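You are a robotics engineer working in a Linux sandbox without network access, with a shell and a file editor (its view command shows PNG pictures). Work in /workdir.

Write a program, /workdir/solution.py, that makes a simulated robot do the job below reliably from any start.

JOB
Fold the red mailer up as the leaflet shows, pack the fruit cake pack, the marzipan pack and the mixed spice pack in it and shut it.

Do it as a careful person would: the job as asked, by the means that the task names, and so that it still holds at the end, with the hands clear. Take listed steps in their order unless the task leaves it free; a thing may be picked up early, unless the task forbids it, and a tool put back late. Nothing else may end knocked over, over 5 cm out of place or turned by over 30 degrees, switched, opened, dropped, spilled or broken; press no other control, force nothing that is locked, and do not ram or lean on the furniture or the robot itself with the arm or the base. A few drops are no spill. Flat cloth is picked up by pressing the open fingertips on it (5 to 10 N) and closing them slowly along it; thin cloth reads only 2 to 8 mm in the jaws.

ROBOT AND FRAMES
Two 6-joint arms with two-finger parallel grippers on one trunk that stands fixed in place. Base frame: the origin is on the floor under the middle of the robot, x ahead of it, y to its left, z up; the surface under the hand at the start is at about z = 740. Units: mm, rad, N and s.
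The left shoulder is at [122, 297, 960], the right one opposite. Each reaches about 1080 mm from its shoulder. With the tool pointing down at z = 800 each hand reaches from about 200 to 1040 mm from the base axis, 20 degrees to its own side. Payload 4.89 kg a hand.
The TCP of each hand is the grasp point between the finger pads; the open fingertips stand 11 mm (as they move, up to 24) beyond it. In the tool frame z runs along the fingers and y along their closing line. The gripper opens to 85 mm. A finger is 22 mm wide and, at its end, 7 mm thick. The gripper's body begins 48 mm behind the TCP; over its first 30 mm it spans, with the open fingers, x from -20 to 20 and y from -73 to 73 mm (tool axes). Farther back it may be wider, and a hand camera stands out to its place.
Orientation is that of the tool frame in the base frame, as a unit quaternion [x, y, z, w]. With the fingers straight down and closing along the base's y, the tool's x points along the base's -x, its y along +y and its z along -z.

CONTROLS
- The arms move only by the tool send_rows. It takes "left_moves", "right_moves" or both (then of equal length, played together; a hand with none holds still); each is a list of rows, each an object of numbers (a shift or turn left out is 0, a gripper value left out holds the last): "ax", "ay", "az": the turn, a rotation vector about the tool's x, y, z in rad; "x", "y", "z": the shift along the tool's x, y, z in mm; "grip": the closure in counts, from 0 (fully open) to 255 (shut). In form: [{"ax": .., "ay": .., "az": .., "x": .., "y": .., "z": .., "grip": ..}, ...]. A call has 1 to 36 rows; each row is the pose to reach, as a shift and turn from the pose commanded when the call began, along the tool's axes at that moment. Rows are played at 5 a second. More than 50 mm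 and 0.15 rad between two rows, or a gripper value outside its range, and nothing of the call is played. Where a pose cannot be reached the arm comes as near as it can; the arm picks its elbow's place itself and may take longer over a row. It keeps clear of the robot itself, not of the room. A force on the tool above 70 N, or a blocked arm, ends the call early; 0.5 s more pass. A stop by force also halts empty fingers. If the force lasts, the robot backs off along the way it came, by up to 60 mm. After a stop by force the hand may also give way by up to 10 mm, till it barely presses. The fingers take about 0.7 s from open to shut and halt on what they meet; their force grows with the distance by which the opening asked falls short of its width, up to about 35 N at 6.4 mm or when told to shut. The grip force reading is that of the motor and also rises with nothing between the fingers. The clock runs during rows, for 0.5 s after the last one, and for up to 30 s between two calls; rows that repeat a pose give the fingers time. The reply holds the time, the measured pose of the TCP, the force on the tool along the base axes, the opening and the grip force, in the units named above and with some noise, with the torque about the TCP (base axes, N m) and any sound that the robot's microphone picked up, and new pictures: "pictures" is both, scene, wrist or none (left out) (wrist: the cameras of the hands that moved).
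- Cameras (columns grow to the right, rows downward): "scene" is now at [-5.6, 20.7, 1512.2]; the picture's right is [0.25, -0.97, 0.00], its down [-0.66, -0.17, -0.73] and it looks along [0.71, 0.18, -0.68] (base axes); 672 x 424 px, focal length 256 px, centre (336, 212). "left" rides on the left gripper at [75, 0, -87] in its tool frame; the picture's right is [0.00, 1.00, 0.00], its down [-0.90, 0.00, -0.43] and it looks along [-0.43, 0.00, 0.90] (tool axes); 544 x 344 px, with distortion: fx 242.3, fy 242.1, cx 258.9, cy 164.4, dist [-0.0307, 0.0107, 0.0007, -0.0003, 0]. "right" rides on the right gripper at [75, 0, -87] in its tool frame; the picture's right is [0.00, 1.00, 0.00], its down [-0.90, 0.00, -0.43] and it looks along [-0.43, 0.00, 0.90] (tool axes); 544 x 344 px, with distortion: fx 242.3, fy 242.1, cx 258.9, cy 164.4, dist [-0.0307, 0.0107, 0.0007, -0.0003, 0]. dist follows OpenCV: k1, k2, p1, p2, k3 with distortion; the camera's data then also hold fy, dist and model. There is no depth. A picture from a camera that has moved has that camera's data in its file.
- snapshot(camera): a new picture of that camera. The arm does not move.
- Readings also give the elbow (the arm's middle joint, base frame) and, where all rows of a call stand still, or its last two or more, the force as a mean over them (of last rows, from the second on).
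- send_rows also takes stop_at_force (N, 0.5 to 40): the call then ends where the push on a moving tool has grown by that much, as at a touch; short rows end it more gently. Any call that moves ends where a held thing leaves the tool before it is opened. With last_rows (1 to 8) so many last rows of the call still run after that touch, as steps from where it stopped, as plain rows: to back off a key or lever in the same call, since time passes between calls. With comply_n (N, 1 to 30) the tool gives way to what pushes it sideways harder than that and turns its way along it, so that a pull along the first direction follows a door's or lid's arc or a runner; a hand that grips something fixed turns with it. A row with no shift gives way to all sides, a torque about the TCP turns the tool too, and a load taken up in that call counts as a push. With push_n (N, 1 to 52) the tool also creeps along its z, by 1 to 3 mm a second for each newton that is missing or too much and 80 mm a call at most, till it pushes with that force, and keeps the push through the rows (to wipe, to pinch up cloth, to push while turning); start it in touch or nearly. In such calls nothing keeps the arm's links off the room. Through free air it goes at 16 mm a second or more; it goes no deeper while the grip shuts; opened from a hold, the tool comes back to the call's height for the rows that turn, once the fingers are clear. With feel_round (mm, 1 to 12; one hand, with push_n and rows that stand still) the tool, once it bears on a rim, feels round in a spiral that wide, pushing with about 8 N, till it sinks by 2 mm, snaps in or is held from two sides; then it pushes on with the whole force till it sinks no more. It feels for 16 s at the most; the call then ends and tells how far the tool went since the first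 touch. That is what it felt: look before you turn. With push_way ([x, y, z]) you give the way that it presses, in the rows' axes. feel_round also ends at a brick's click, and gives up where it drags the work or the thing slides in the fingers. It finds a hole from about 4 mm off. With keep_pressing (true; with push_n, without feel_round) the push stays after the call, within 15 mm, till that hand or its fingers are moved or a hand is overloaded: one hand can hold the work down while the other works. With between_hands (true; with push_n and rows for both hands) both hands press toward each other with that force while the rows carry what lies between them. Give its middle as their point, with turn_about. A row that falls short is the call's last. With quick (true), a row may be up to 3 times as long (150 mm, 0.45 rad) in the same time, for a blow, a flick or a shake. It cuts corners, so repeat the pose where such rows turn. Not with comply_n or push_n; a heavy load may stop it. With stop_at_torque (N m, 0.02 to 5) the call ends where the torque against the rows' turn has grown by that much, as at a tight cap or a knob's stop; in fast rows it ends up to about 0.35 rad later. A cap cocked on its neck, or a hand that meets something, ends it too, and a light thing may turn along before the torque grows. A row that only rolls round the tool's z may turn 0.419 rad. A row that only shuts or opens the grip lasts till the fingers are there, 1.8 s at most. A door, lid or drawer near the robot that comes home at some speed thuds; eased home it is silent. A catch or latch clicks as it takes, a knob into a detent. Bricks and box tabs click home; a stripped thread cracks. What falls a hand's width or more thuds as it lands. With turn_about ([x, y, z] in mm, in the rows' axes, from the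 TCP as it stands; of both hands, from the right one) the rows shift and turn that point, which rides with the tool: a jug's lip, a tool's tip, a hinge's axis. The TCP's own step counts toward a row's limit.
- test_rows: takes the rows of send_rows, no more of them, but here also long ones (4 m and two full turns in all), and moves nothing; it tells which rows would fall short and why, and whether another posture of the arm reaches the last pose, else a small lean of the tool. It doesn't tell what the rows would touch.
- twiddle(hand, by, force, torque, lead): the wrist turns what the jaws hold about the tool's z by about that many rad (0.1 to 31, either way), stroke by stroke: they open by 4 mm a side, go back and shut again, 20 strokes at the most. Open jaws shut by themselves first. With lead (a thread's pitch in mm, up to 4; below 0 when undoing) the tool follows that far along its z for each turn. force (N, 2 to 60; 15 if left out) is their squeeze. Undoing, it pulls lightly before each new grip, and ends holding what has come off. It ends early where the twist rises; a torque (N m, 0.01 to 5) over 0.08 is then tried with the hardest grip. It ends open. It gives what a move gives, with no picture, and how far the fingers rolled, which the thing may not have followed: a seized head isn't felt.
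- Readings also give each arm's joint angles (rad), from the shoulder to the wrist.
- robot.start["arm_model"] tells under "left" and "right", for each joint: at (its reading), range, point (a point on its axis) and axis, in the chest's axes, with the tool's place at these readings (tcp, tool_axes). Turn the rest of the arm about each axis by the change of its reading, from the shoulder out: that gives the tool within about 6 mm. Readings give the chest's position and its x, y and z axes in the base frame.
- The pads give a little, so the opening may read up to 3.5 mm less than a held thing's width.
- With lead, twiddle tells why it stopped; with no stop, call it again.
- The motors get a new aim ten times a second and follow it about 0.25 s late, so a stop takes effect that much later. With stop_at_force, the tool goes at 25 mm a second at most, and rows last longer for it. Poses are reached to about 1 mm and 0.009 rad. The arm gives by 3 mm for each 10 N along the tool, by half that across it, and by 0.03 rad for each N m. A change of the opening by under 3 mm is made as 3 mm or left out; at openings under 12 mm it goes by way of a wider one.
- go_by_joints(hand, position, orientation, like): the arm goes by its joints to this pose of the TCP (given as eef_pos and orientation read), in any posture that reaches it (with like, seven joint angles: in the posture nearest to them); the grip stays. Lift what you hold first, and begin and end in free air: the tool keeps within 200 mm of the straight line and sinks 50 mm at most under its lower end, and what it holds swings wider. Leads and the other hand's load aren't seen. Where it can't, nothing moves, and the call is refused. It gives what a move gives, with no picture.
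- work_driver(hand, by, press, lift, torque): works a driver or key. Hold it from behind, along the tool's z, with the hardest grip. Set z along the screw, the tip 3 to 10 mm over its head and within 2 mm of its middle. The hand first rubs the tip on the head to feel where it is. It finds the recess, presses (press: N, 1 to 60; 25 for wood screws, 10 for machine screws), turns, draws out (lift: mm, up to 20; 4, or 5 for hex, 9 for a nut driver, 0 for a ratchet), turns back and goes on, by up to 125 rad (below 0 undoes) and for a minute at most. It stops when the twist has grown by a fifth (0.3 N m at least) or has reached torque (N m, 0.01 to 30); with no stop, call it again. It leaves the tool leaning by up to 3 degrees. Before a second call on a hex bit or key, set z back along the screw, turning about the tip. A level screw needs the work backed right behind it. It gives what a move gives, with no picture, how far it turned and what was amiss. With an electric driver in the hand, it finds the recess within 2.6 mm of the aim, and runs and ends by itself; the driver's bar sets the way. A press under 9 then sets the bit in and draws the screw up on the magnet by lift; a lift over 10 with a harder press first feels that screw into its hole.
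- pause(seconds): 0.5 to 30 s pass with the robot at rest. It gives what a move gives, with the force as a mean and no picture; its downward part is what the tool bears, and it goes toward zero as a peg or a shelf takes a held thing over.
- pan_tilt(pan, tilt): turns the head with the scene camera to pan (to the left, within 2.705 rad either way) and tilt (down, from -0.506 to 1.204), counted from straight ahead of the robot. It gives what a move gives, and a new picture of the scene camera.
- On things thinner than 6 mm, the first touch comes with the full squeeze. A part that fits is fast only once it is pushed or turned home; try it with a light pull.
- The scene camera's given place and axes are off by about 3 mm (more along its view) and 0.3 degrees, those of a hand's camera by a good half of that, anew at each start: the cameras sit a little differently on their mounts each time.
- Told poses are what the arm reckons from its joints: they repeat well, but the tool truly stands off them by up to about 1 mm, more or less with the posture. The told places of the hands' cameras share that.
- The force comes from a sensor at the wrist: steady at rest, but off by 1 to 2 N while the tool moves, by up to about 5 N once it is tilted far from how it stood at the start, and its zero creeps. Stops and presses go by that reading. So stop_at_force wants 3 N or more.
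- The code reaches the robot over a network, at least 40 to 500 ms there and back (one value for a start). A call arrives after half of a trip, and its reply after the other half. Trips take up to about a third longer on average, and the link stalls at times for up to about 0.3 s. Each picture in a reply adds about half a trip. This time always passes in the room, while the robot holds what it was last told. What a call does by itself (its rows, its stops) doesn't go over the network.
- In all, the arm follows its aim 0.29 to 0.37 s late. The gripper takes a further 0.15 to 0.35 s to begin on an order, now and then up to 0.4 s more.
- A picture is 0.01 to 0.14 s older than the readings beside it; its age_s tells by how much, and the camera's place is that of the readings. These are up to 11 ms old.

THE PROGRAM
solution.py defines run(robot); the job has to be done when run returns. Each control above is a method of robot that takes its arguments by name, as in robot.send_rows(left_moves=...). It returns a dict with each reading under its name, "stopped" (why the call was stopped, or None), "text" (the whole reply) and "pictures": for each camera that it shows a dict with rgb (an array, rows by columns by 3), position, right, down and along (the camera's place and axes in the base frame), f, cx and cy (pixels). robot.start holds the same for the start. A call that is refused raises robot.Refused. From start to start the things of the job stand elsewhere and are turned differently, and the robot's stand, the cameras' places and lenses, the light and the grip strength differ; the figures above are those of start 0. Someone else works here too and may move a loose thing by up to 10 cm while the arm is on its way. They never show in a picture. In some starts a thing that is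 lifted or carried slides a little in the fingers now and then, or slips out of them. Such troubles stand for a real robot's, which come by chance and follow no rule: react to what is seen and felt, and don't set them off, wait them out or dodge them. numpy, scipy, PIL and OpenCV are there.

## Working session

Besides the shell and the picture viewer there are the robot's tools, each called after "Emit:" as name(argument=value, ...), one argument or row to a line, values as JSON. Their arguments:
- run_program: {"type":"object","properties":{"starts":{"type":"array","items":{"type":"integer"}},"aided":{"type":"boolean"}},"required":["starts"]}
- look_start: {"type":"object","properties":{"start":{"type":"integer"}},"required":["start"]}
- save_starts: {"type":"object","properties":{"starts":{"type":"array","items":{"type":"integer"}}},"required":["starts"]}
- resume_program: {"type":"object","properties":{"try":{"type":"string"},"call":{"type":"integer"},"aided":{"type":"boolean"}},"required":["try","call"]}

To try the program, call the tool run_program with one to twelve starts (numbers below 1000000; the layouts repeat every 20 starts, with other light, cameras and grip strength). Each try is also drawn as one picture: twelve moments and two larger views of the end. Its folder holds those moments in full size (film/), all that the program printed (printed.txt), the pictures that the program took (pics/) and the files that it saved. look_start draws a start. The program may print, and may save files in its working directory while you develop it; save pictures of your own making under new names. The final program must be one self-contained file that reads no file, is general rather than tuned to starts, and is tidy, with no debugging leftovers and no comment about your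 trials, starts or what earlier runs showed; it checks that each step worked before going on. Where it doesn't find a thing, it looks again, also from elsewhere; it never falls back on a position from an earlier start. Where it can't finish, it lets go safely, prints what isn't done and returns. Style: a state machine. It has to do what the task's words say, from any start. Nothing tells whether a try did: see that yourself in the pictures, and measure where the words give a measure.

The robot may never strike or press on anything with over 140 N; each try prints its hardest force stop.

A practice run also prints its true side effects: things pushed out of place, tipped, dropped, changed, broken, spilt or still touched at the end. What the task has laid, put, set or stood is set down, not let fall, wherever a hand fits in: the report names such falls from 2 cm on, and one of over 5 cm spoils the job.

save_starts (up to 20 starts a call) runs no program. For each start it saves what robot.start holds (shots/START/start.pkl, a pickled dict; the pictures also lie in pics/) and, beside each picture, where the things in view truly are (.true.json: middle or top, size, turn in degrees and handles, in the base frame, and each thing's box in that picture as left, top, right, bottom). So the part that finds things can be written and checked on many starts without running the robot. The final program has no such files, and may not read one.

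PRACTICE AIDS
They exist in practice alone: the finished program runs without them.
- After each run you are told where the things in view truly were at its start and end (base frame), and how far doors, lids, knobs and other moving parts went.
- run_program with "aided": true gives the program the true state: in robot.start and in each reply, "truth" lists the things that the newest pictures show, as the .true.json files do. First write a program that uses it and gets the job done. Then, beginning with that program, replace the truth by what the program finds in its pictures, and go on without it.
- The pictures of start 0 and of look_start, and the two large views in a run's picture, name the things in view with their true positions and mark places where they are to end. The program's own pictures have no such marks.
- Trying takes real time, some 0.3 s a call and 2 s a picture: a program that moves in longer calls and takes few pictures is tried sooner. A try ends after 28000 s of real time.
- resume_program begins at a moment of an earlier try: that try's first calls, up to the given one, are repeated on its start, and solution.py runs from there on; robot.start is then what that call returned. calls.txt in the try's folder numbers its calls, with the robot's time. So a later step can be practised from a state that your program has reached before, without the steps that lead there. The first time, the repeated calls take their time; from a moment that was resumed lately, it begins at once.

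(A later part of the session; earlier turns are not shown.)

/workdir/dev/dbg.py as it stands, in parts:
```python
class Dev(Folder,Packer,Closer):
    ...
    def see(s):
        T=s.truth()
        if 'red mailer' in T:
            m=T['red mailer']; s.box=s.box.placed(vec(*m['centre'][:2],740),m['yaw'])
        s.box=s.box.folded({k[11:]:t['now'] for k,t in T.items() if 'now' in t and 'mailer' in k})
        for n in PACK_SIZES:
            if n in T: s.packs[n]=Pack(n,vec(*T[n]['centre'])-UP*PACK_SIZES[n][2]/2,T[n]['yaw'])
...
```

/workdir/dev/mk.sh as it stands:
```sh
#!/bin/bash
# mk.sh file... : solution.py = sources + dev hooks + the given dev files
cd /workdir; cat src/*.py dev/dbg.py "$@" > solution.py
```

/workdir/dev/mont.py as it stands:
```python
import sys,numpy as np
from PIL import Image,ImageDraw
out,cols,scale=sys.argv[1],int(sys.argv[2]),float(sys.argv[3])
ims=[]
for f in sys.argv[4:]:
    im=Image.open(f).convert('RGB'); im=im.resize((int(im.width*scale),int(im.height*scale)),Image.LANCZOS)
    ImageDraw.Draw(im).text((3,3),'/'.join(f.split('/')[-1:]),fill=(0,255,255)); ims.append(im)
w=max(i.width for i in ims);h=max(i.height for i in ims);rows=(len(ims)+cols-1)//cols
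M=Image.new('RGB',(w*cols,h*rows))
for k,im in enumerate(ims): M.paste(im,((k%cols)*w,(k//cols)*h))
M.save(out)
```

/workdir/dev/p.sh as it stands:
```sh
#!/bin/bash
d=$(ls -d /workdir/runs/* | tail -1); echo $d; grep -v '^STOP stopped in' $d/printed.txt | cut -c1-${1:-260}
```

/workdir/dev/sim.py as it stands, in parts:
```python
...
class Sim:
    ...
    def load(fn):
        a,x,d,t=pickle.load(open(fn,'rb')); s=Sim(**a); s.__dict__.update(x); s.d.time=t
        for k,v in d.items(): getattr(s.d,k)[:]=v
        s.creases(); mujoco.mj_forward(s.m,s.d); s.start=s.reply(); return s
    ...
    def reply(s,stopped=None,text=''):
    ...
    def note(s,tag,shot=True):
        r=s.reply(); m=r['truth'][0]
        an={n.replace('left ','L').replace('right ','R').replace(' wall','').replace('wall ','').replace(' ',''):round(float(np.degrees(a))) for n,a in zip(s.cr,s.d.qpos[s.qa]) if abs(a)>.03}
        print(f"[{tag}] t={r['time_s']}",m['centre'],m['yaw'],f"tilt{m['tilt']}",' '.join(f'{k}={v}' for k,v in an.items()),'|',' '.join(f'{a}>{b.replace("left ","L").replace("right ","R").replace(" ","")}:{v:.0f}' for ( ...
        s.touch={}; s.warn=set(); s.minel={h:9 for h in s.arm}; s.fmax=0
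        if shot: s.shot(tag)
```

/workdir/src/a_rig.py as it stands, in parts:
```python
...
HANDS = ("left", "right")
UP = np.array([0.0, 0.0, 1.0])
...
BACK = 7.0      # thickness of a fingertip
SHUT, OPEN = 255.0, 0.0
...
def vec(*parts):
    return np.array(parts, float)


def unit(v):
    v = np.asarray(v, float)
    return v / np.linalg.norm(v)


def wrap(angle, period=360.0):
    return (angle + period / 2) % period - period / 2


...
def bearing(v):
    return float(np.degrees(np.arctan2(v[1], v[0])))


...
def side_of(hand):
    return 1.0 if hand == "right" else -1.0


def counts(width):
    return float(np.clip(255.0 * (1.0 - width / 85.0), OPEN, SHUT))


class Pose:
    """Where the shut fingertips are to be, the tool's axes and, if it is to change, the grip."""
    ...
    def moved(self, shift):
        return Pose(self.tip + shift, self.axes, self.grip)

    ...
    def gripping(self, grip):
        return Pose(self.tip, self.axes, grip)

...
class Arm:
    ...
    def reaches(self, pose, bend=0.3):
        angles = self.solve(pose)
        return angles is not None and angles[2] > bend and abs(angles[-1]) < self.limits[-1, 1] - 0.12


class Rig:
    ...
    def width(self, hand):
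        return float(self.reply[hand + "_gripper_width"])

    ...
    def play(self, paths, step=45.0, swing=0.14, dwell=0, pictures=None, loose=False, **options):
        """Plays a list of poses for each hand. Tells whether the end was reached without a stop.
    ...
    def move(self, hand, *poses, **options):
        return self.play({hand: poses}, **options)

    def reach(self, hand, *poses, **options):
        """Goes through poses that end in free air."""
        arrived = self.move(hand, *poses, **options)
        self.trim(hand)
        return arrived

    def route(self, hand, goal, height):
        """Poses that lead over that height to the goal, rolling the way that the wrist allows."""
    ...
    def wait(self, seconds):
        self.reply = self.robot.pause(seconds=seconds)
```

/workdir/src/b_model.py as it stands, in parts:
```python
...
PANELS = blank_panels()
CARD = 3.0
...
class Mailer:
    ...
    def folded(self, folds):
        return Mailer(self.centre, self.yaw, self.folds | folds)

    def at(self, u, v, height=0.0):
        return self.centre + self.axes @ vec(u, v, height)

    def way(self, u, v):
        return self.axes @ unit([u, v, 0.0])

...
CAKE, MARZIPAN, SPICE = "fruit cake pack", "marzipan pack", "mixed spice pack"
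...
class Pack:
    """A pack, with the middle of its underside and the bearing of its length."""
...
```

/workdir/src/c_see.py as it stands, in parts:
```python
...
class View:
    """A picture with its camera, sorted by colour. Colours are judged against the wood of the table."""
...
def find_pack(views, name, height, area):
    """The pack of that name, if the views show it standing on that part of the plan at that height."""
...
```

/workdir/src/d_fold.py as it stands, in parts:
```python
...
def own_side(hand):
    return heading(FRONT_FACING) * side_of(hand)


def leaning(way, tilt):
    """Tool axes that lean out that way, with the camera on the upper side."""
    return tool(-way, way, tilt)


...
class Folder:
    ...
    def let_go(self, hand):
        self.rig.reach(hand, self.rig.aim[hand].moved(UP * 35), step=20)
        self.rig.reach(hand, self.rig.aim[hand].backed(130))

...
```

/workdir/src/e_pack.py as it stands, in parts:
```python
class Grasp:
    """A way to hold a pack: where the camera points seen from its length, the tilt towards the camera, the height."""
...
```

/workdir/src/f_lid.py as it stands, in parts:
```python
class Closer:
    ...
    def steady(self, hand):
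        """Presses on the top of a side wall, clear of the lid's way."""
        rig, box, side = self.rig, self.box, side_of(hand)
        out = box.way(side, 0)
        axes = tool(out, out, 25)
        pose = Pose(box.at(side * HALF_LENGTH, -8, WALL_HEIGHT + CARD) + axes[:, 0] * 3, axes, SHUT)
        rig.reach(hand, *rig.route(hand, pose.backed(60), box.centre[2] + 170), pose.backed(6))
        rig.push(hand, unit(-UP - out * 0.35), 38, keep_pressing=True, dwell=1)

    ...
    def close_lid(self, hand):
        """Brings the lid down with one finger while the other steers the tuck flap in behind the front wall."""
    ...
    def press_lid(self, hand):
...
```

```bash
cd /workdir; grep -h took runs/*/printed.txt | cut -c1-200 | head; cat runs/046_start9/printed.txt | tail -30 | cut -c1-260; ls runs/046_start9 runs/046_start9/pics; sed -n 236,246p runs/046_start9/calls.txt | cut -c1-200; python3 -c "
import json
for t in json.load(open('shots/9/pics/000_scene.true.json'))['things']: print({k:v for k,v in t.items() if k!='box'})
" | cut -c1-420
```

```text
[took 35.8] t=13.0 [774, 333, 741] 180.0   FL [ 0.2 -0.1  0.2] FR [0.6 0.9 0.6] 
[took 33.9] t=30.4 [774, 333, 741] 180.0   FL [0.3 0.3 0.4] FR [-0.3  1.1  0.3] 
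[a] 598 [692, 166, 741] -71.0  Lbe=90 Linner=87 Llidwing=84 Louter=90 Ltop=92 Rfre=90 Rinner=89 Rlidwing=6 Router=90 Rtop=90 tuckflap=64 F [0 2 0] [0 3 2] 
[over] 625  back=91 front=90 Lfre=90 lid=-14 Rlidwing=107 F [-6  1 31] [0 0 2] 
[x] 631 [693, 167, 741] -71.0  Rlidwing=56 F [-4  3 31] [-1  3  2] 
[over 27.5] 641  lid=-20 Rlidwing=146 F [-4  2 31] [0 2 2] 
[x] 643  Rlidwing=85 F [-5  3 31] [-3  4  2] 
[free] 656   F [0 1 0] [0 2 1] 
[steady] 666  lid=-26 Rbe=90 F [0 1 0] [-2 -2 11] 
[.0] 675 [693, 169, 741] -71.0   F [0 0 1] [-2 -6 38] 
[.1] 677 [694, 169, 741] -71.0  lid=8 F [1 0 0] [-3 -6 38] 
[.2] 678  lid=20 F [1 1 1] [-2 -6 38] 
[.3] 679  lid=28 F [1 1 3] [-3 -7 38] 
[.4] 680 [692, 170, 741] -70.0  lid=32 Rinner=86 Rtop=94 F [ 7  4 11] [-2 -5 37] 
[.5] 684 [685, 169, 741] -66.0  Llidwing=87 lid=42 Rlidwing=89 tuckflap=77 F [1 0 1] [-3 -2 36] 
[.6] 685  lid=46 tuckflap=90 F [-1 -1  2] [-2 -2 35] 
[.7] 686  lid=48 tuckflap=105 F [-3  0  2] [-2 -1 35] 
[.8] 688  lid=50 tuckflap=119 F [-5  1  3] [-1 -1 35] 
[.9] 689  lid=56 F [-4  0  3] [-2 -1 36] 
[.10] 691  lid=62 F [-3  0  2] [-1 -1 35] 
[.11] 692 [685, 170, 741] -66.0  lid=69 tuckflap=114 F [-3 -3  3] [-1 -1 36] 
[in] 692   F [-3 -3  3] [-1 -1 36] 
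[.0] 693  lid=72 tuckflap=102 F [2 1 1] [-2 -2 36] 
[.1] 694  lid=75 F [1 1 1] [-1 -1 35] 
[.2] 695  lid=82 tuckflap=97 F [-1  0  2] [-1 -2 36] 
[.3] 696  Llidwing=89 lid=88 tuckflap=92 F [0 0 3] [ 0 -1 35] 
[deeper] 700   F [-1  0  2] [-1 -2 35] 
[x] 701   F [0 0 0] [ 0 -1 34] 
[pressed] 711 [684, 171, 741] -66.0  lid=91 tuckflap=88 F [-2  2 15] [0 2 2] 
[end] 712   F [0 0 0] [-1  2  0] 
[later] 733   F [0 0 0] [-1  2  1] 
runs/046_start9:
calls.txt
film
film.png
pics
printed.txt
solution.py

runs/046_start9/pics:
277_left.json
277_left.png
277_right.json
277_right.png
277_scene.json
277_scene.png
298_left.json
298_left.png
298_right.json
298_right.png
298_scene.json
298_scene.png
334_left.json
334_left.png
334_right.json
334_right.png
334_scene.json
334_scene.png
236 648.0 s send_rows
237 649.5 s send_rows
238 650.5 s send_rows
239 651.8 s send_rows
240 656.2 s send_rows
241 657.0 s send_rows
242 662.1 s send_rows
243 664.4 s send_rows
244 665.6 s send_rows
245 670.8 s send_rows
246 672.9 s send_rows
{'name': 'red mailer', 'centre': [774.0, 333.0, 741.0], 'size': [186.0, 118.0, 3.0], 'yaw': 180.0, 'tilt': 0, 'foot_top_z': [740.0, 743.0]}
{'name': 'fruit cake pack', 'centre': [796.0, 608.0, 755.0], 'size': [96.0, 44.0, 30.0], 'yaw': 11.0, 'tilt': 0, 'foot_top_z': [740.0, 770.0]}
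{'name': 'red mailer inside', 'top': [774.0, 329.0, 743.0], 'size': [142.0, 91.0], 'yaw': 180.0}
{'name': 'marzipan pack', 'centre': [631.0, 66.0, 749.0], 'size': [72.0, 34.0, 18.0], 'yaw': 81.0, 'tilt': 0, 'foot_top_z': [740.0, 758.0]}
{'name': 'mixed spice pack', 'centre': [733.0, 4.0, 750.0], 'size': [56.0, 36.0, 20.0], 'yaw': 159.0, 'tilt': 0, 'foot_top_z': [740.0, 760.0]}
{'name': 'red mailer right front ear', 'centre': [658.0, 420.0, 741.0], 'handles': [[637.0, 416.0, 741.0]], 'moves': 'turns', 'axis': [0.0, 1.0, 0.0], 'pivot': [684.0, 422.0, 741.0], 'now': -0.0, 'shut_open': [90.0, 0.0]}
{'name': 'red mailer right inner wall', 'centre': [587.0, 333.0, 741.0], 'handles': [[566.0, 333.0, 741.0]], 'moves': 'turns', 'axis': [0.0, 1.0, 0.0], 'pivot': [615.0, 333.0, 741.0], 'now': -0.0, 'shut_open': [90.0, 0.0]}
{'name': 'red mailer right wall top', 'centre': [619.0, 333.0, 741.0], 'moves': 'turns', 'axis': [0.0, 1.0, 0.0], 'pivot': [622.0, 333.0, 741.0], 'now': -0.0, 'shut_open': [90.0, 0.0]}
{'name': 'red mailer right lid wing', 'centre': [669.0, 157.0, 741.0], 'handles': [[650.0, 145.0, 741.0]], 'moves': 'turns', 'axis': [0.0, 1.0, 0.0], 'pivot': [691.0, 160.0, 741.0], 'now': 0.0, 'shut_open': [90.0, 0.0]}
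{'name': 'red mailer right outer wall', 'centre': [651.0, 333.0, 741.0], 'moves': 'turns', 'axis': [0.0, 1.0, 0.0], 'pivot': [680.0, 333.0, 741.0], 'now': -0.0, 'shut_open': [90.0, 0.0]}
{'name': 'red mailer tuck flap', 'centre': [772.0, 75.0, 741.0], 'handles': [[772.0, 58.0, 741.0]], 'moves': 'turns', 'axis': [-1.0, 0.0, 0.0], 'pivot': [773.0, 101.0, 741.0], 'now': -0.0, 'shut_open': [90.0, 0.0]}
{'name': 'red mailer lid', 'centre': [773.0, 158.0, 741.0], 'moves': 'turns', 'axis': [-1.0, 0.0, 0.0], 'pivot': [773.0, 216.0, 741.0], 'now': -0.0, 'shut_open': [90.0, 0.0]}
{'name': 'red mailer right back ear', 'centre': [657.0, 246.0, 741.0], 'handles': [[636.0, 250.0, 741.0]], 'moves': 'turns', 'axis': [0.0, 1.0, 0.0], 'pivot': [683.0, 244.0, 741.0], 'now': 0.0, 'shut_open': [90.0, 0.0]}
{'name': 'red mailer front wall', 'centre': [774.0, 420.0, 741.0], 'moves': 'turns', 'axis': [1.0, 0.0, 0.0], 'pivot': [774.0, 392.0, 741.0], 'now': 0.0, 'shut_open': [90.0, 0.0]}
```

```bash
cd /workdir; cat > dev/e31.py <<'EOF'
def run(robot):
    import time
    j=Dev(robot); rig=j.rig; print('wall',time.time()%10000)
    rig.play({'left':[Pose((420,620,1050),leaning(vec(-1,0,0),45),OPEN)],'right':[Pose((420,-330,1050),leaning(unit([-1,-1,0]),45),OPEN)]},pictures='both') if 0 else None
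    rig.play({'left':[rig.aim['left'].moved(vec(-200,120,0))],'right':[rig.aim['right'].moved(vec(-200,-200,0))]},pictures='both')
    robot.pan_tilt(pan=0.55,tilt=0.75)
    robot.pan_tilt(pan=-0.1,tilt=0.75)
    rig.wait(20); print('wall',time.time()%10000, rig.reply['time_s'])
EOF
dev/mk.sh dev/e31.py
```

```text
(no output)
```

Emit:
run_program(
  starts=[3,19,0,8],
  aided=true,
)

```text
start 3: the program ran to its end; ended at 26 s after 4 calls; force stops 0; side effects: none; picture: runs/047_start3/film.png
truly, at the start (base frame, mm): red mailer middle [741.0, 312.0, 741.0], turned -70.0 degrees; fruit cake pack middle [850.0, 771.0, 755.0], turned -26.0 degrees; red mailer inside top [745.0, 313.0, 743.0], turned -70.0 degrees; marzipan pack middle [705.0, -71.0, 749.0], turned -158.0 degrees; mixed spice pack middle [764.0, 38.0, 750.0], turned -70.0 degrees; red mailer left front ear middle [620.0, 391.0, 741.0], turned to -0.0 degrees (shut 90.0, open 0.0); red mailer right front ear middle [699.0, 173.0, 741.0], turned to -0.0 degrees (shut 90.0, open 0.0); red mailer right inner wall middle [805.0, 136.0, 741.0], turned to 0.0 degrees (shut 90.0, open 0.0); red mailer left inner wall middle [678.0, 487.0, 741.0], turned to 0.0 degrees (shut 90.0, open 0.0); red mailer right wall top middle [794.0, 166.0, 741.0], turned to 0.0 degrees (shut 90.0, open 0.0); red mailer left wall top middle [688.0, 457.0, 741.0], turned to 0.0 degrees (shut 90.0, open 0.0); red mailer right outer wall middle [783.0, 197.0, 741.0], turned to -0.0 degrees (shut 90.0, open 0.0); red mailer left outer wall middle [699.0, 427.0, 741.0], turned to -0.0 degrees (shut 90.0, open 0.0); red mailer front wall middle [659.0, 282.0, 741.0], turned to 0.0 degrees (shut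 90.0, open 0.0)
truly, at the end (base frame, mm): red mailer middle [741.0, 312.0, 741.0], turned -70.0 degrees; fruit cake pack middle [850.0, 771.0, 755.0], turned -26.0 degrees; red mailer inside top [745.0, 313.0, 743.0], turned -70.0 degrees; marzipan pack middle [705.0, -71.0, 749.0], turned -158.0 degrees; mixed spice pack middle [764.0, 38.0, 750.0], turned -70.0 degrees; door middle [200.0, 1022.0, 999.0], turned to 0.0 degrees (shut 0.0, open 100.0)
truly, parts that move: red mailer left front ear turns from 90 (shut) to 0 (open) degrees: -0 at the start, -0 to -0 on the way, -0 at the end; red mailer right front ear turns from 90 (shut) to 0 (open) degrees: -0 at the start, -0 to -0 on the way, -0 at the end; red mailer right inner wall turns from 90 (shut) to 0 (open) degrees: 0 at the start, 0 to 0 on the way, 0 at the end; red mailer left inner wall turns from 90 (shut) to 0 (open) degrees: 0 at the start, 0 to 0 on the way, 0 at the end; red mailer right wall top turns from 90 (shut) to 0 (open) degrees: 0 at the start, 0 to 0 on the way, 0 at the end; red mailer left wall top turns from 90 (shut) to 0 (open) degrees: 0 at the start, 0 to 0 on the way, 0 at the end; red mailer right outer wall turns from 90 (shut) to 0 (open) degrees: -0 at the start, -0 to -0 on the way, -0 at the end; red mailer left outer wall turns from 90 (shut) to 0 (open) degrees: -0 at the start, -0 to -0 on the way, -0 at the end
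wall 5873.358493804932
wall 5908.876731395721 26.2

start 19: the program ran to its end; ended at 28 s after 4 calls; force stops 0; side effects: none; picture: runs/047_start19/film.png
truly, at the start (base frame, mm): red mailer middle [719.0, 222.0, 741.0], turned -71.0 degrees; fruit cake pack middle [822.0, 714.0, 755.0], turned 179.0 degrees; red mailer inside top [723.0, 223.0, 743.0], turned -71.0 degrees; marzipan pack middle [919.0, 52.0, 749.0], turned 20.0 degrees; mixed spice pack middle [663.0, -5.0, 750.0], turned -107.0 degrees; red mailer left inner wall middle [659.0, 398.0, 741.0], turned to 0.0 degrees (shut 90.0, open 0.0); red mailer left wall top middle [669.0, 368.0, 741.0], turned to 0.0 degrees (shut 90.0, open 0.0); red mailer left front ear middle [599.0, 304.0, 741.0], turned to -0.0 degrees (shut 90.0, open 0.0); red mailer left outer wall middle [679.0, 338.0, 741.0], turned to -0.0 degrees (shut 90.0, open 0.0); red mailer left back ear middle [764.0, 359.0, 741.0], turned to 0.0 degrees (shut 90.0, open 0.0); red mailer front wall middle [636.0, 193.0, 741.0], turned to 0.0 degrees (shut 90.0, open 0.0); red mailer right front ear middle [674.0, 84.0, 741.0], turned to -0.0 degrees (shut 90.0, open 0.0); red mailer back wall middle [802.0, 250.0, 741.0], turned to -0.0 degrees (shut 90.0, open 0.0); red mailer left lid wing middle [852.0, 376.0, 741.0], turned to 0.0 degrees (shut 90.0, open 0.0); red mailer right inner wall middle [779.0, 45.0, 741.0], turned to 0.0 degrees (shut 90.0, open 0.0); red mailer right wall top middle [769.0, 75.0, 741.0], turned to 0.0 degrees (shut 90.0, open 0.0)
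truly, at the end (base frame, mm): red mailer middle [719.0, 222.0, 741.0], turned -71.0 degrees; fruit cake pack middle [822.0, 714.0, 755.0], turned 179.0 degrees; red mailer inside top [723.0, 223.0, 743.0], turned -71.0 degrees; marzipan pack middle [919.0, 52.0, 749.0], turned 20.0 degrees; mixed spice pack middle [663.0, -5.0, 750.0], turned -107.0 degrees; red mailer left inner wall middle [659.0, 398.0, 741.0], turned to 0.0 degrees (shut 90.0, open 0.0); red mailer left front ear middle [599.0, 304.0, 741.0], turned to -0.0 degrees (shut 90.0, open 0.0)
truly, parts that move: red mailer left inner wall turns from 90 (shut) to 0 (open) degrees: 0 at the start, 0 to 0 on the way, 0 at the end; red mailer left wall top turns from 90 (shut) to 0 (open) degrees: 0 at the start, 0 to 0 on the way, 0 at the end; red mailer left front ear turns from 90 (shut) to 0 (open) degrees: -0 at the start, -0 to -0 on the way, -0 at the end; red mailer left outer wall turns from 90 (shut) to 0 (open) degrees: -0 at the start, -0 to -0 on the way, -0 at the end; red mailer left back ear turns from 90 (shut) to 0 (open) degrees: 0 at the start, 0 to 0 on the way, 0 at the end; red mailer front wall turns from 90 (shut) to 0 (open) degrees: 0 at the start, 0 to 0 on the way, 0 at the end; red mailer right front ear turns from 90 (shut) to 0 (open) degrees: -0 at the start, -0 to -0 on the way, -0 at the end; red mailer back wall turns from 90 (shut) to 0 (open) degrees: -0 at the start, -0 to -0 on the way, -0 at the end
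wall 5873.203158855438
wall 5911.05517411232 27.9

start 0: the program ran to its end; ended at 26 s after 4 calls; force stops 0; side effects: none; picture: runs/047_start0/film.png
truly, at the start (base frame, mm): red mailer middle [795.0, 277.0, 741.0], turned -21.0 degrees; fruit cake pack middle [1062.0, 586.0, 755.0], turned -169.0 degrees; red mailer inside top [796.0, 281.0, 743.0], turned -21.0 degrees; marzipan pack middle [595.0, 86.0, 749.0], turned -151.0 degrees; mixed spice pack middle [807.0, 27.0, 750.0], turned -136.0 degrees; red mailer left lid wing middle [760.0, 478.0, 741.0], turned to 0.0 degrees (shut 90.0, open 0.0); red mailer left back ear middle [717.0, 400.0, 741.0], turned to 0.0 degrees (shut 90.0, open 0.0); red mailer left inner wall middle [620.0, 344.0, 741.0], turned to -0.0 degrees (shut 90.0, open 0.0); red mailer left wall top middle [650.0, 332.0, 741.0], turned to -0.0 degrees (shut 90.0, open 0.0); red mailer left outer wall middle [680.0, 321.0, 741.0], turned to -0.0 degrees (shut 90.0, open 0.0); red mailer lid middle [857.0, 440.0, 741.0], turned to -0.0 degrees (shut 90.0, open 0.0); red mailer back wall middle [826.0, 360.0, 741.0], turned to -0.0 degrees (shut 90.0, open 0.0); red mailer tuck flap middle [886.0, 518.0, 741.0], turned to -0.0 degrees (shut 90.0, open 0.0); red mailer left front ear middle [655.0, 237.0, 741.0], turned to -0.0 degrees (shut 90.0, open 0.0)
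truly, at the end (base frame, mm): red mailer middle [795.0, 277.0, 741.0], turned -21.0 degrees; fruit cake pack middle [1062.0, 586.0, 755.0], turned -169.0 degrees; red mailer inside top [796.0, 281.0, 743.0], turned -21.0 degrees; marzipan pack middle [595.0, 86.0, 749.0], turned -151.0 degrees; mixed spice pack middle [807.0, 27.0, 750.0], turned -136.0 degrees
truly, parts that move: red mailer left lid wing turns from 90 (shut) to 0 (open) degrees: 0 at the start, 0 to 0 on the way, 0 at the end; red mailer left back ear turns from 90 (shut) to 0 (open) degrees: 0 at the start, 0 to 0 on the way, 0 at the end; red mailer left inner wall turns from 90 (shut) to 0 (open) degrees: -0 at the start, -0 to -0 on the way, -0 at the end; red mailer left wall top turns from 90 (shut) to 0 (open) degrees: -0 at the start, -0 to -0 on the way, -0 at the end; red mailer left outer wall turns from 90 (shut) to 0 (open) degrees: -0 at the start, -0 to -0 on the way, -0 at the end; red mailer lid turns from 90 (shut) to 0 (open) degrees: -0 at the start, -0 to -0 on the way, -0 at the end; red mailer back wall turns from 90 (shut) to 0 (open) degrees: -0 at the start, -0 to -0 on the way, -0 at the end; red mailer tuck flap turns from 90 (shut) to 0 (open) degrees: -0 at the start, -0 to -0 on the way, -0 at the end
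wall 5873.213110208511
wall 5906.1017026901245 25.7

start 8: the program ran to its end; ended at 27 s after 4 calls; force stops 0; side effects: none; picture: runs/047_start8/film.png
truly, at the start (base frame, mm): red mailer middle [872.0, 251.0, 741.0], turned 30.0 degrees; fruit cake pack middle [963.0, 487.0, 755.0], turned 11.0 degrees; red mailer inside top [870.0, 254.0, 743.0], turned 30.0 degrees; marzipan pack middle [649.0, 47.0, 749.0], turned 157.0 degrees; mixed spice pack middle [765.0, 13.0, 750.0], turned 22.0 degrees; red mailer left lid wing middle [695.0, 352.0, 741.0], turned to 0.0 degrees (shut 90.0, open 0.0); red mailer left back ear middle [728.0, 268.0, 741.0], turned to 0.0 degrees (shut 90.0, open 0.0); red mailer left inner wall middle [710.0, 158.0, 741.0], turned to 0.0 degrees (shut 90.0, open 0.0); red mailer tuck flap middle [744.0, 474.0, 741.0], turned to -0.0 degrees (shut 90.0, open 0.0); red mailer left front ear middle [815.0, 118.0, 741.0], turned to -0.0 degrees (shut 90.0, open 0.0); red mailer left wall top middle [738.0, 174.0, 741.0], turned to 0.0 degrees (shut 90.0, open 0.0); red mailer lid middle [785.0, 402.0, 741.0], turned to -0.0 degrees (shut 90.0, open 0.0); red mailer left outer wall middle [766.0, 190.0, 741.0], turned to -0.0 degrees (shut 90.0, open 0.0)
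truly, at the end (base frame, mm): red mailer middle [872.0, 251.0, 741.0], turned 30.0 degrees; fruit cake pack middle [963.0, 487.0, 755.0], turned 11.0 degrees; red mailer inside top [870.0, 254.0, 743.0], turned 30.0 degrees; marzipan pack middle [649.0, 47.0, 749.0], turned 157.0 degrees; mixed spice pack middle [765.0, 13.0, 750.0], turned 22.0 degrees
truly, parts that move: red mailer left lid wing turns from 90 (shut) to 0 (open) degrees: 0 at the start, 0 to 0 on the way, 0 at the end; red mailer left back ear turns from 90 (shut) to 0 (open) degrees: 0 at the start, 0 to 0 on the way, 0 at the end; red mailer left inner wall turns from 90 (shut) to 0 (open) degrees: 0 at the start, 0 to 0 on the way, 0 at the end; red mailer tuck flap turns from 90 (shut) to 0 (open) degrees: -0 at the start, -0 to -0 on the way, -0 at the end; red mailer left front ear turns from 90 (shut) to 0 (open) degrees: -0 at the start, -0 to -0 on the way, -0 at the end; red mailer left wall top turns from 90 (shut) to 0 (open) degrees: 0 at the start, 0 to 0 on the way, 0 at the end; red mailer lid turns from 90 (shut) to 0 (open) degrees: -0 at the start, -0 to -0 on the way, -0 at the end; red mailer left outer wall turns from 90 (shut) to 0 (open) degrees: -0 at the start, -0 to -0 on the way, -0 at the end
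wall 5873.20702624321
wall 5909.503596782684 26.8
```

```bash
cd /workdir; for d in $(ls -d runs/* | tail -4); do echo $d; cat $d/printed.txt; done
```

```text
runs/047_start0
wall 5873.213110208511
wall 5906.1017026901245 25.7
runs/047_start19
wall 5873.203158855438
wall 5911.05517411232 27.9
runs/047_start3
wall 5873.358493804932
wall 5908.876731395721 26.2
runs/047_start8
wall 5873.20702624321
wall 5909.503596782684 26.8
```

```bash
cd /workdir
cat > dev/e32.py <<'EOF'
def run(robot):
    j=Dev(robot); rig=j.rig; j.box=j.box.folded({k:90 for k in PANELS if k!='base'}|{'lid':-26,'tuck flap':64,'left lid wing':84,'right lid wing':85}); j.see(); j.note('a')
    box=j.box
    def lookpose(h,t=60,o=200,z=200):
        for share in np.linspace(0,1,6):
            home=unit((rig.arm[h].foot-box.centre)*vec(1,1,0)); out=unit(own_side(h)*(1-share)+home*share)
            p=Pose(box.centre+out*o+UP*z,leaning(out,t),OPEN)
            if rig.arm[h].reaches(p,.5): print(h,share); return p
    rig.play({h:[lookpose(h)] for h in HANDS},pictures='both',dwell=1)
    for name,h,(u,v),yaw,goal in((SPICE,'right',(24,-12),90,(52,-12)),(MARZIPAN,'right',(-14,0),0,(-14,32)),(CAKE,'left',(-21,-15),0,None)):
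        j.see(); p=j.packs[name]; box=j.box
        low=19 if name==CAKE else 6
        home=bearing(rig.arm[h].foot-p.foot)
        g=max((Grasp(c,0,low) for c in(0,180)),key=lambda g:np.cos(np.radians(p.yaw+g.camera-home)))
        span=g.span(p); pose=g.pose(p).gripping(counts(span+30))
        rig.reach(h,*rig.route(h,pose.moved(UP*110),980),pictures='wrist',dwell=1); j.see()
        V=[View(rig.reply['pictures'][h])]; q=find_pack(V,name,740.,np.linalg.norm(PLAN-p.foot[:2],axis=-1)<170); p=j.packs[name]
        print(name,'seen',q and (q.foot-p.foot,wrap(q.yaw-p.yaw,180)),'yaw',p.yaw)
        pose=g.pose(p).gripping(counts(span+30))
        rig.reach(h,pose.moved(UP*30)); print(rig.move(h,pose,step=15,stop_at_force=6))
        for d in((0.5,3.5) if name==CAKE else (3.5,)):
            rig.move(h,pose.gripping(counts(span-d)),dwell=4); print('asked',span-d,'got',rig.width(h),rig.reply[h+'_finger_force'])
            if name==CAKE and rig.reply[h+'_finger_force']>3: break
        rig.move(h,pose.moved(UP*60),step=25); j.note(f'lifted {rig.width(h)} {rig.reply[h+"_finger_force"]}')
        cam=box.way(0,-1) if yaw else box.way(side_of(h),0)
        t=g.pose(Pack(name,box.at(u,v,CARD),bearing(cam)-g.camera)); over=t.moved(UP*70); front=over.moved(box.way(0,-130))
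        front=over.moved(box.way(0,-1)*130)
        rig.reach(h,*rig.route(h,front,980),over,t.moved(UP*10),pictures='both'); j.see(); print('held at',box.axes.T@(j.packs[name].foot-box.centre))
        print(rig.move(h,t.moved(-UP*1.5),step=6,stop_at_force=3)); j.note('down')
        rig.move(h,rig.aim[h].gripping(counts(span+6)),dwell=3); j.note(f'open {rig.width(h)}')
        if goal:
            d=unit(box.at(*goal)-box.at(u,v)); a=Pose(box.at(u,v,CARD+5)-d*(span/2+BACK+4),t.axes,SHUT); b=Pose(box.at(*goal,CARD+5)-d*(span/2+BACK),t.axes)
            rig.move(h,t.moved(UP*32),a.moved(UP*32),a.moved(UP*32),a.moved(UP*32),a); print(rig.move(h,b,step=8)); j.note('nudged')
            rig.move(h,b.moved(-d*5))
        rig.reach(h,over,front,front.moved(UP*100),lookpose(h),pictures='both'); j.see(); j.note('x')
        for n in j.packs: print('  ',n,j.box.axes.T@(j.packs[n].foot-j.box.centre),round(wrap(j.packs[n].yaw-j.box.yaw,180)))
    j.steady('right'); j.see(); j.note('steady'); j.FINE=True
    j.close_lid('left'); j.note('x'); j.let_go('right'); j.press_lid('left'); j.note('end'); rig.wait(5); j.note('later'); box=j.box
    rig.play({h:rig.route(h,lookpose(h),940) for h in HANDS},pictures='both',dwell=1)
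EOF
sed -i 's/unit(-UP - out \* 0.35)/unit(-UP - out * 0.25)/' src/f_lid.py; dev/mk.sh dev/e32.py
```

```text
(no output)
```

Emit:
resume_program(
  try="runs/046_start9",
  call=241,
  aided=true,
)

```text
start 9: the program ran to its end; ended at 812 s after 67 calls; force stops 0; side effects: none; picture: runs/048_start9/film.png
truly, at the start (base frame, mm): red mailer middle [774.0, 333.0, 741.0], turned 180.0 degrees; fruit cake pack middle [796.0, 608.0, 755.0], turned 11.0 degrees; red mailer inside top [774.0, 329.0, 743.0], turned 180.0 degrees; marzipan pack middle [631.0, 66.0, 749.0], turned 81.0 degrees; mixed spice pack middle [733.0, 4.0, 750.0], turned 159.0 degrees; red mailer right front ear middle [658.0, 420.0, 741.0], turned to -0.0 degrees (shut 90.0, open 0.0); red mailer right inner wall middle [587.0, 333.0, 741.0], turned to -0.0 degrees (shut 90.0, open 0.0); red mailer right wall top middle [619.0, 333.0, 741.0], turned to -0.0 degrees (shut 90.0, open 0.0); red mailer right lid wing middle [669.0, 157.0, 741.0], turned to 0.0 degrees (shut 90.0, open 0.0); red mailer right outer wall middle [651.0, 333.0, 741.0], turned to -0.0 degrees (shut 90.0, open 0.0); red mailer tuck flap middle [772.0, 75.0, 741.0], turned to -0.0 degrees (shut 90.0, open 0.0); red mailer lid middle [773.0, 158.0, 741.0], turned to -0.0 degrees (shut 90.0, open 0.0); red mailer right back ear middle [657.0, 246.0, 741.0], turned to 0.0 degrees (shut 90.0, open 0.0); red mailer front wall middle [774.0, 420.0, 741.0], turned to 0.0 degrees (shut 90.0, open 0.0)
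truly, at the end (base frame, mm): fruit cake pack middle [795.0, 609.0, 755.0], turned 12.0 degrees; marzipan pack middle [649.0, -188.0, 749.0], turned 0.0 degrees; mixed spice pack middle [649.0, -258.0, 750.0], turned -179.0 degrees; red mailer left wall top middle [694.0, 268.0, 799.0], turned to 92.1 degrees (shut 90.0, open 0.0); red mailer right wall top middle [752.0, 98.0, 799.0], turned to 92.8 degrees (shut 90.0, open 0.0); red mailer left outer wall middle [692.0, 271.0, 771.0], turned to 89.5 degrees (shut 90.0, open 0.0); red mailer left lid wing middle [696.0, 261.0, 776.0], turned to 88.9 degrees (shut 90.0, open 0.0); red mailer left inner wall middle [695.0, 264.0, 771.0], turned to 87.2 degrees (shut 90.0, open 0.0); red mailer right outer wall middle [753.0, 94.0, 771.0], turned to 89.5 degrees (shut 90.0, open 0.0); red mailer right lid wing middle [750.0, 105.0, 776.0], turned to 88.9 degrees (shut 90.0, open 0.0); red mailer right inner wall middle [751.0, 101.0, 771.0], turned to 86.5 degrees (shut 90.0, open 0.0); red mailer lid middle [724.0, 183.0, 797.0], turned to 91.4 degrees (shut 90.0, open 0.0); red mailer back wall middle [778.0, 202.0, 771.0], turned to 90.9 degrees (shut 90.0, open 0.0); red mailer front wall middle [667.0, 163.0, 770.0], turned to 89.4 degrees (shut 90.0, open 0.0)
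truly, parts that move: red mailer right front ear turns from 90 (shut) to 0 (open) degrees: -0 at the start, -0 to 89.5 on the way, 89.5 at the end; red mailer right inner wall turns from 90 (shut) to 0 (open) degrees: -0 at the start, -0 to 89.6 on the way, 86.5 at the end; red mailer right wall top turns from 90 (shut) to 0 (open) degrees: -0 at the start, -0 to 94.1 on the way, 92.8 at the end; red mailer right lid wing turns from 90 (shut) to 0 (open) degrees: 0 at the start, 0 to 146.2 on the way, 88.9 at the end; red mailer right outer wall turns from 90 (shut) to 0 (open) degrees: -0 at the start, -0 to 89.5 on the way, 89.5 at the end; red mailer tuck flap turns from 90 (shut) to 0 (open) degrees: -0 at the start, -0 to 111.1 on the way, 88.1 at the end; red mailer lid turns from 90 (shut) to 0 (open) degrees: -0 at the start, -25.9 to 91.5 on the way, 91.4 at the end; red mailer right back ear turns from 90 (shut) to 0 (open) degrees: 0 at the start, 0 to 91 on the way, 89.5 at the end
rue
asked 30.5 got 33.9 7.8
[lifted 64.3 0.0] 698   F [-1  3  0] [-1  1  0] 
held at [ 320.4 -156.9    0. ]
False
[down] 706 [695, 167, 741] -71.0   F [-1  3  0] [0 1 0] ['stopped in row 3 (right hand): the force on the tool changed by as much as was asked; the commanded pose now l']
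[open 40.3] 708   F [-2  3  0] [0 1 0] 
True
[nudged] 711 [726, 179, 741] -71.0   F [-1  2  0] [-7  0 14] 
right 0.0
[x] 717 [724, 178, 741] -71.0   F [-1  2  0] [-1  4  2] ['right hand out of reach, approached as far as the arm can: row 22 (row 22: joint 6 at its end (1 is at the sho']
   fruit cake pack [-383.1  208.1    0. ] 82
   marzipan pack [ 321.6 -190.1    0. ] 71
   mixed spice pack [ 387.8 -212.9    0. ] 72
fruit cake pack seen (array([-1.6, -0. ,  0. ]), np.float64(-0.43949354567509147)) yaw 11.0
True
asked 43.5 got 44.2 0.2
asked 40.5 got 44.2 8.9
[lifted 74.9 0.0] 730   F [0 1 0] [-1  4  2] 
held at [-383.1  208.1    0. ]
False
[down] 737 [725, 178, 741] -71.0  lid=-24 F [-1  1  8] [-1  2  3] ['stopped in row 2 (left hand): the force on the tool changed by as much as was asked; the commanded pose now li']
[open 53.8] 739 [726, 178, 741] -71.0   F [-6 -2 19] [-1  3  3] 
left 0.0
[x] 747   F [-2  2  0] [0 4 2] 
   fruit cake pack [-385.1  205.6    0. ] 83
   marzipan pack [ 321. -192.    0.] 71
   mixed spice pack [ 387.2 -214.8    0. ] 72
[steady] 754   F [-1  2  0] [-2 -1 11] 
[.0] 763 [726, 179, 741] -71.0   F [0 0 2] [-5 -7 36] 
[.1] 765  lid=6 F [1 0 1] [-4 -6 35] 
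[.2] 767  lid=18 F [1 1 2] [-4 -6 37] 
[.3] 768  lid=27 F [1 1 3] [-3 -6 38] 
[.4] 770  lid=33 Rinner=87 Rtop=94 F [ 6  3 11] [-3 -6 37] 
[.5] 771 [726, 180, 741] -71.0  Llidwing=87 lid=44 Rlidwing=88 tuckflap=69 F [1 0 2] [-3 -6 38] 
[.6] 772  lid=47 tuckflap=82 F [0 0 1] [-3 -6 37] 
[.7] 774  lid=49 tuckflap=95 F [-2  0  2] [-3 -6 37] 
[.8] 775  lid=52 tuckflap=111 F [-3  0  2] [-3 -6 37] 
[.9] 776  lid=58 F [-3  0  2] [-3 -6 37] 
[.10] 778  lid=63 tuckflap=108 F [-2  1  2] [-3 -5 37] 
[.11] 779  lid=69 tuckflap=103 F [-3  0  3] [-2 -5 37] 
[in] 779   F [-3  0  3] [-2 -5 37] 
[.0] 780  lid=72 F [1 1 1] [-3 -6 37] 
[.1] 782  lid=76 tuckflap=101 F [2 0 1] [-3 -5 37] 
[.2] 783  lid=82 tuckflap=97 F [0 1 3] [-3 -5 37] 
[.3] 784  lid=89 tuckflap=91 F [0 0 3] [-2 -5 37] 
[deeper] 788   F [-1  0  2] [-2 -5 37] 
[x] 789   F [0 0 0] [-2 -5 37] 
[pressed] 798 [723, 183, 741] -71.0  lid=92 tuckflap=88 F [-2  2 15] [-1  2  0] 
[end] 799   F [0 0 0] [0 2 1] 
[later] 805   F [0 0 0] [0 2 1] 
left 0.0
right 0.0
```

```bash
cd /workdir; dev/p.sh
```

```text
/workdir/runs/048_start9
[a] 657 [693, 167, 741] -71.0  Lbe=90 Linner=87 Llidwing=84 Louter=90 Ltop=92 Rfre=90 Rinner=89 Rlidwing=85 Router=90 Rtop=90 tuckflap=64 F [-1  1  0] [0 2 1] 
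left 0.0
right 0.0
mixed spice pack seen (array([ 1.1, -1.8,  0. ]), np.float64(-0.13135363599752736)) yaw -180.0
True
asked 32.5 got 35.8 7.4
[lifted 66.6 0.0] 670  back=90 front=90 lid=-26 Rbe=90 F [-1  2  0] [0 0 0] 
held at [ 387.5 -180.     0. ]
True
[down] 676 [693, 166, 741] -71.0   F [-1  2  0] [0 1 1] 
[open 42.2] 678   F [-1  2  0] [0 0 1] 
True
[nudged] 681   F [-1  3  0] [0 1 0] 
right 0.0
[x] 688  Lfre=90 F [-1  2  0] [0 3 2] 
   fruit cake pack [-384.4  241.3    0. ] 82
   marzipan pack [ 321.7 -156.2    0. ] 71
   mixed spice pack [ 386.6 -179.6    0. ] 72
marzipan pack seen (array([-0.1, -2.3,  0. ]), np.float64(-1.302637970535983)) yaw 0.0
True
asked 30.5 got 33.9 7.8
[lifted 64.3 0.0] 698   F [-1  3  0] [-1  1  0] 
held at [ 320.4 -156.9    0. ]
False
[down] 706 [695, 167, 741] -71.0   F [-1  3  0] [0 1 0] ['stopped in row 3 (right hand): the force on the tool changed by as much as was asked; the commanded pose now l']
[open 40.3] 708   F [-2  3  0] [0 1 0] 
True
[nudged] 711 [726, 179, 741] -71.0   F [-1  2  0] [-7  0 14] 
right 0.0
[x] 717 [724, 178, 741] -71.0   F [-1  2  0] [-1  4  2] ['right hand out of reach, approached as far as the arm can: row 22 (row 22: joint 6 at its end (1 is at the sho']
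   fruit cake pack [-383.1  208.1    0. ] 82
   marzipan pack [ 321.6 -190.1    0. ] 71
   mixed spice pack [ 387.8 -212.9    0. ] 72
fruit cake pack seen (array([-1.6, -0. ,  0. ]), np.float64(-0.43949354567509147)) yaw 11.0
True
asked 43.5 got 44.2 0.2
asked 40.5 got 44.2 8.9
[lifted 74.9 0.0] 730   F [0 1 0] [-1  4  2] 
held at [-383.1  208.1    0. ]
False
[down] 737 [725, 178, 741] -71.0  lid=-24 F [-1  1  8] [-1  2  3] ['stopped in row 2 (left hand): the force on the tool changed by as much as was asked; the commanded pose now li']
[open 53.8] 739 [726, 178, 741] -71.0   F [-6 -2 19] [-1  3  3] 
left 0.0
[x] 747   F [-2  2  0] [0 4 2] 
   fruit cake pack [-385.1  205.6    0. ] 83
   marzipan pack [ 321. -192.    0.] 71
   mixed spice pack [ 387.2 -214.8    0. ] 72
[steady] 754   F [-1  2  0] [-2 -1 11] 
[.0] 763 [726, 179, 741] -71.0   F [0 0 2] [-5 -7 36] 
[.1] 765  lid=6 F [1 0 1] [-4 -6 35] 
[.2] 767  lid=18 F [1 1 2] [-4 -6 37] 
[.3] 768  lid=27 F [1 1 3] [-3 -6 38] 
[.4] 770  lid=33 Rinner=87 Rtop=94 F [ 6  3 11] [-3 -6 37] 
[.5] 771 [726, 180, 741] -71.0  Llidwing=87 lid=44 Rlidwing=88 tuckflap=69 F [1 0 2] [-3 -6 38] 
[.6] 772  lid=47 tuckflap=82 F [0 0 1] [-3 -6 37] 
[.7] 774  lid=49 tuckflap=95 F [-2  0  2] [-3 -6 37] 
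[.8] 775  lid=52 tuckflap=111 F [-3  0  2] [-3 -6 37] 
[.9] 776  lid=58 F [-3  0  2] [-3 -6 37] 
[.10] 778  lid=63 tuckflap=108 F [-2  1  2] [-3 -5 37] 
[.11] 779  lid=69 tuckflap=103 F [-3  0  3] [-2 -5 37] 
[in] 779   F [-3  0  3] [-2 -5 37] 
[.0] 780  lid=72 F [1 1 1] [-3 -6 37] 
[.1] 782  lid=76 tuckflap=101 F [2 0 1] [-3 -5 37] 
[.2] 783  lid=82 tuckflap=97 F [0 1 3] [-3 -5 37] 
[.3] 784  lid=89 tuckflap=91 F [0 0 3] [-2 -5 37] 
[deeper] 788   F [-1  0  2] [-2 -5 37] 
[x] 789   F [0 0 0] [-2 -5 37] 
[pressed] 798 [723, 183, 741] -71.0  lid=92 tuckflap=88 F [-2  2 15] [-1  2  0] 
[end] 799   F [0 0 0] [0 2 1] 
[later] 805   F [0 0 0] [0 2 1] 
left 0.0
right 0.0
```

View /workdir/v1.png

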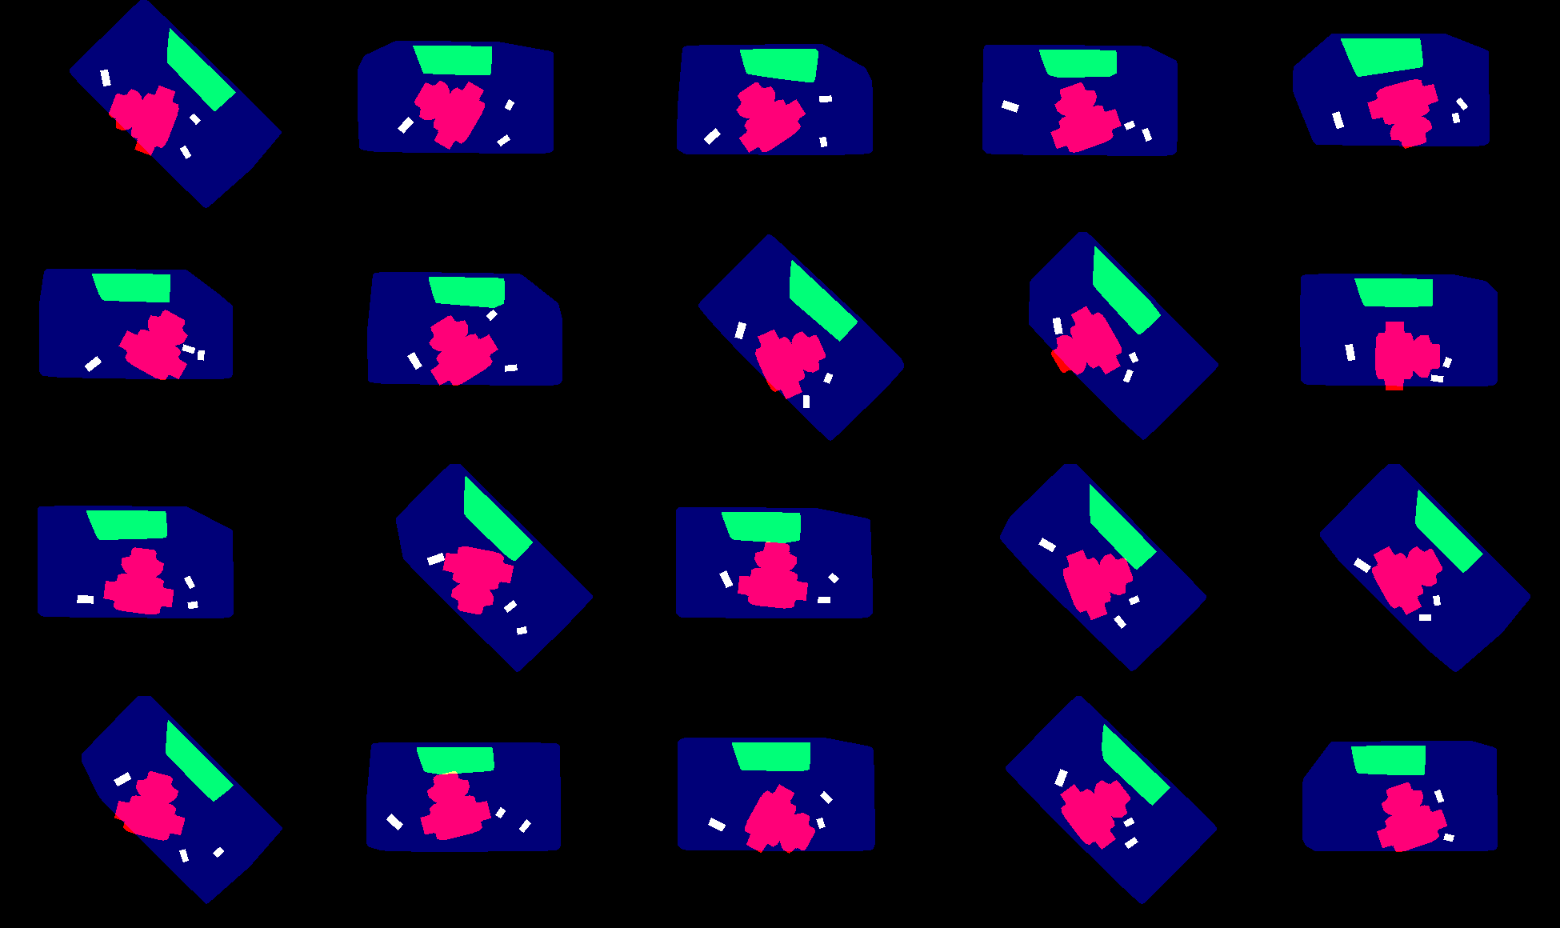

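```bash
cd /workdir; python3 dev/mont.py m.png 3 0.8 runs/047_start0/pics/*_scene.png runs/047_start3/pics/*_scene.png runs/047_start19/pics/*_scene.png; grep -l drag dev/e*.py; grep -h -i "drag" runs/00*/printed.txt runs/01[0-2]*/printed.txt | cut -c1-200 | head -12
```

```text
dev/e2.py
dev/e3.py
dev/e5.py
[drag] n=14 t=48.0 |l [793.1 211.2 753.6] e=[-0.6 -0.6  0.1] F=[1.  0.9 0. ] w=85.3 |r [ 550.  -399.6  949.8] e=[ 0.   0.4 -0.2] F=[0.2 0.  0.1] w=0.0 
[drag] n=15 t=51.3 |l [739.1  20.2 753.6] e=[-0.9  0.2  0.1] F=[0.6 1.4 0.5] w=85.3 |r [ 550.  -399.6  949.8] e=[ 0.   0.4 -0.2] F=[0.  0.1 0.2] w=0.0 
[drag] n=19 t=55.5 |l [793.  212.2 753.1] e=[-0.7  0.4  2.2] F=[0.3 3.7 5.3] w=85.6 |r [ 549.9 -399.9  949.9] e=[-0.1  0.1 -0.1] F=[ 0.1 -0.1  0.3] w=0.0 
[drag] n=20 t=58.9 |l [738.3  20.6 753.1] e=[-1.7  0.6  2.2] F=[0.9 3.4 6.5] w=86.1 |r [ 549.9 -399.9  949.9] e=[-0.1  0.1 -0.1] F=[0.1 0.  0.2] w=0.0 
[open drag] n=4 [805.5 290.  752.5] e=[1.1 2.  6. ] F=[ 1.2  6.1 11.3] w=86.4 ([776.0, 301.0, 741.0], -95.0, 0) {} 
[open drag] n=9 [805.9 282.5 753. ] e=[0. 0. 0.] F=[-0.6  0.5  2.7] w=85.6 ([776.0, 291.0, 741.0], -95.0, 0) {} ['stops so far: 1, the hardest at 70 N']
[shut drag] n=14 [809.  262.9 766.2] e=[0.9 1.6 6.8] F=[-0.1  7.2 13. ] w=0.0 ([779.0, 275.0, 741.0], -95.0, 0) {} ['stops so far: 1, the hardest at 70 N']
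[tiltx drag] n=19 [808.5 244.8 762.9] e=[-0.3  0.3  1.3] F=[1.6 2.8 1.9] w=85.6 ([779.0, 264.0, 741.0], -94.0, 0) {} ['stops so far: 1, the hardest at 70 N']
[tilty drag] n=24 [810.2 236.  755.8] e=[1.2 1.6 5.6] F=[-1.2  6.4 13. ] w=86.4 ([781.0, 248.0, 741.0], -94.0, 0) {} ['stops so far: 1, the hardest at 70 N']
[tilty shut drag] n=29 [813.  219.1 768.8] e=[1.9 2.5 6.8] F=[-1.6  7.6 15.7] w=0.0 ([782.0, 233.0, 741.0], -94.0, 0) {} ['stops so far: 1, the hardest at 70 N']
[tiltx shut drag] n=34 [812.9 204.8 764.1] e=[0.7 1.8 5.6] F=[-0.3  6.5 12.4] w=0.0 ([783.0, 215.0, 741.0], -94.0, 0) {} ['stops so far: 1, the hardest at 70 N']
[drag] n=3 [740.8 181.6 768.4] e=[0.8 0.3 2.8] F=[3.5 2.6 7.9] w=0.0 ([679.0, 170.0, 742.0], -91.0, 0) {} 
```

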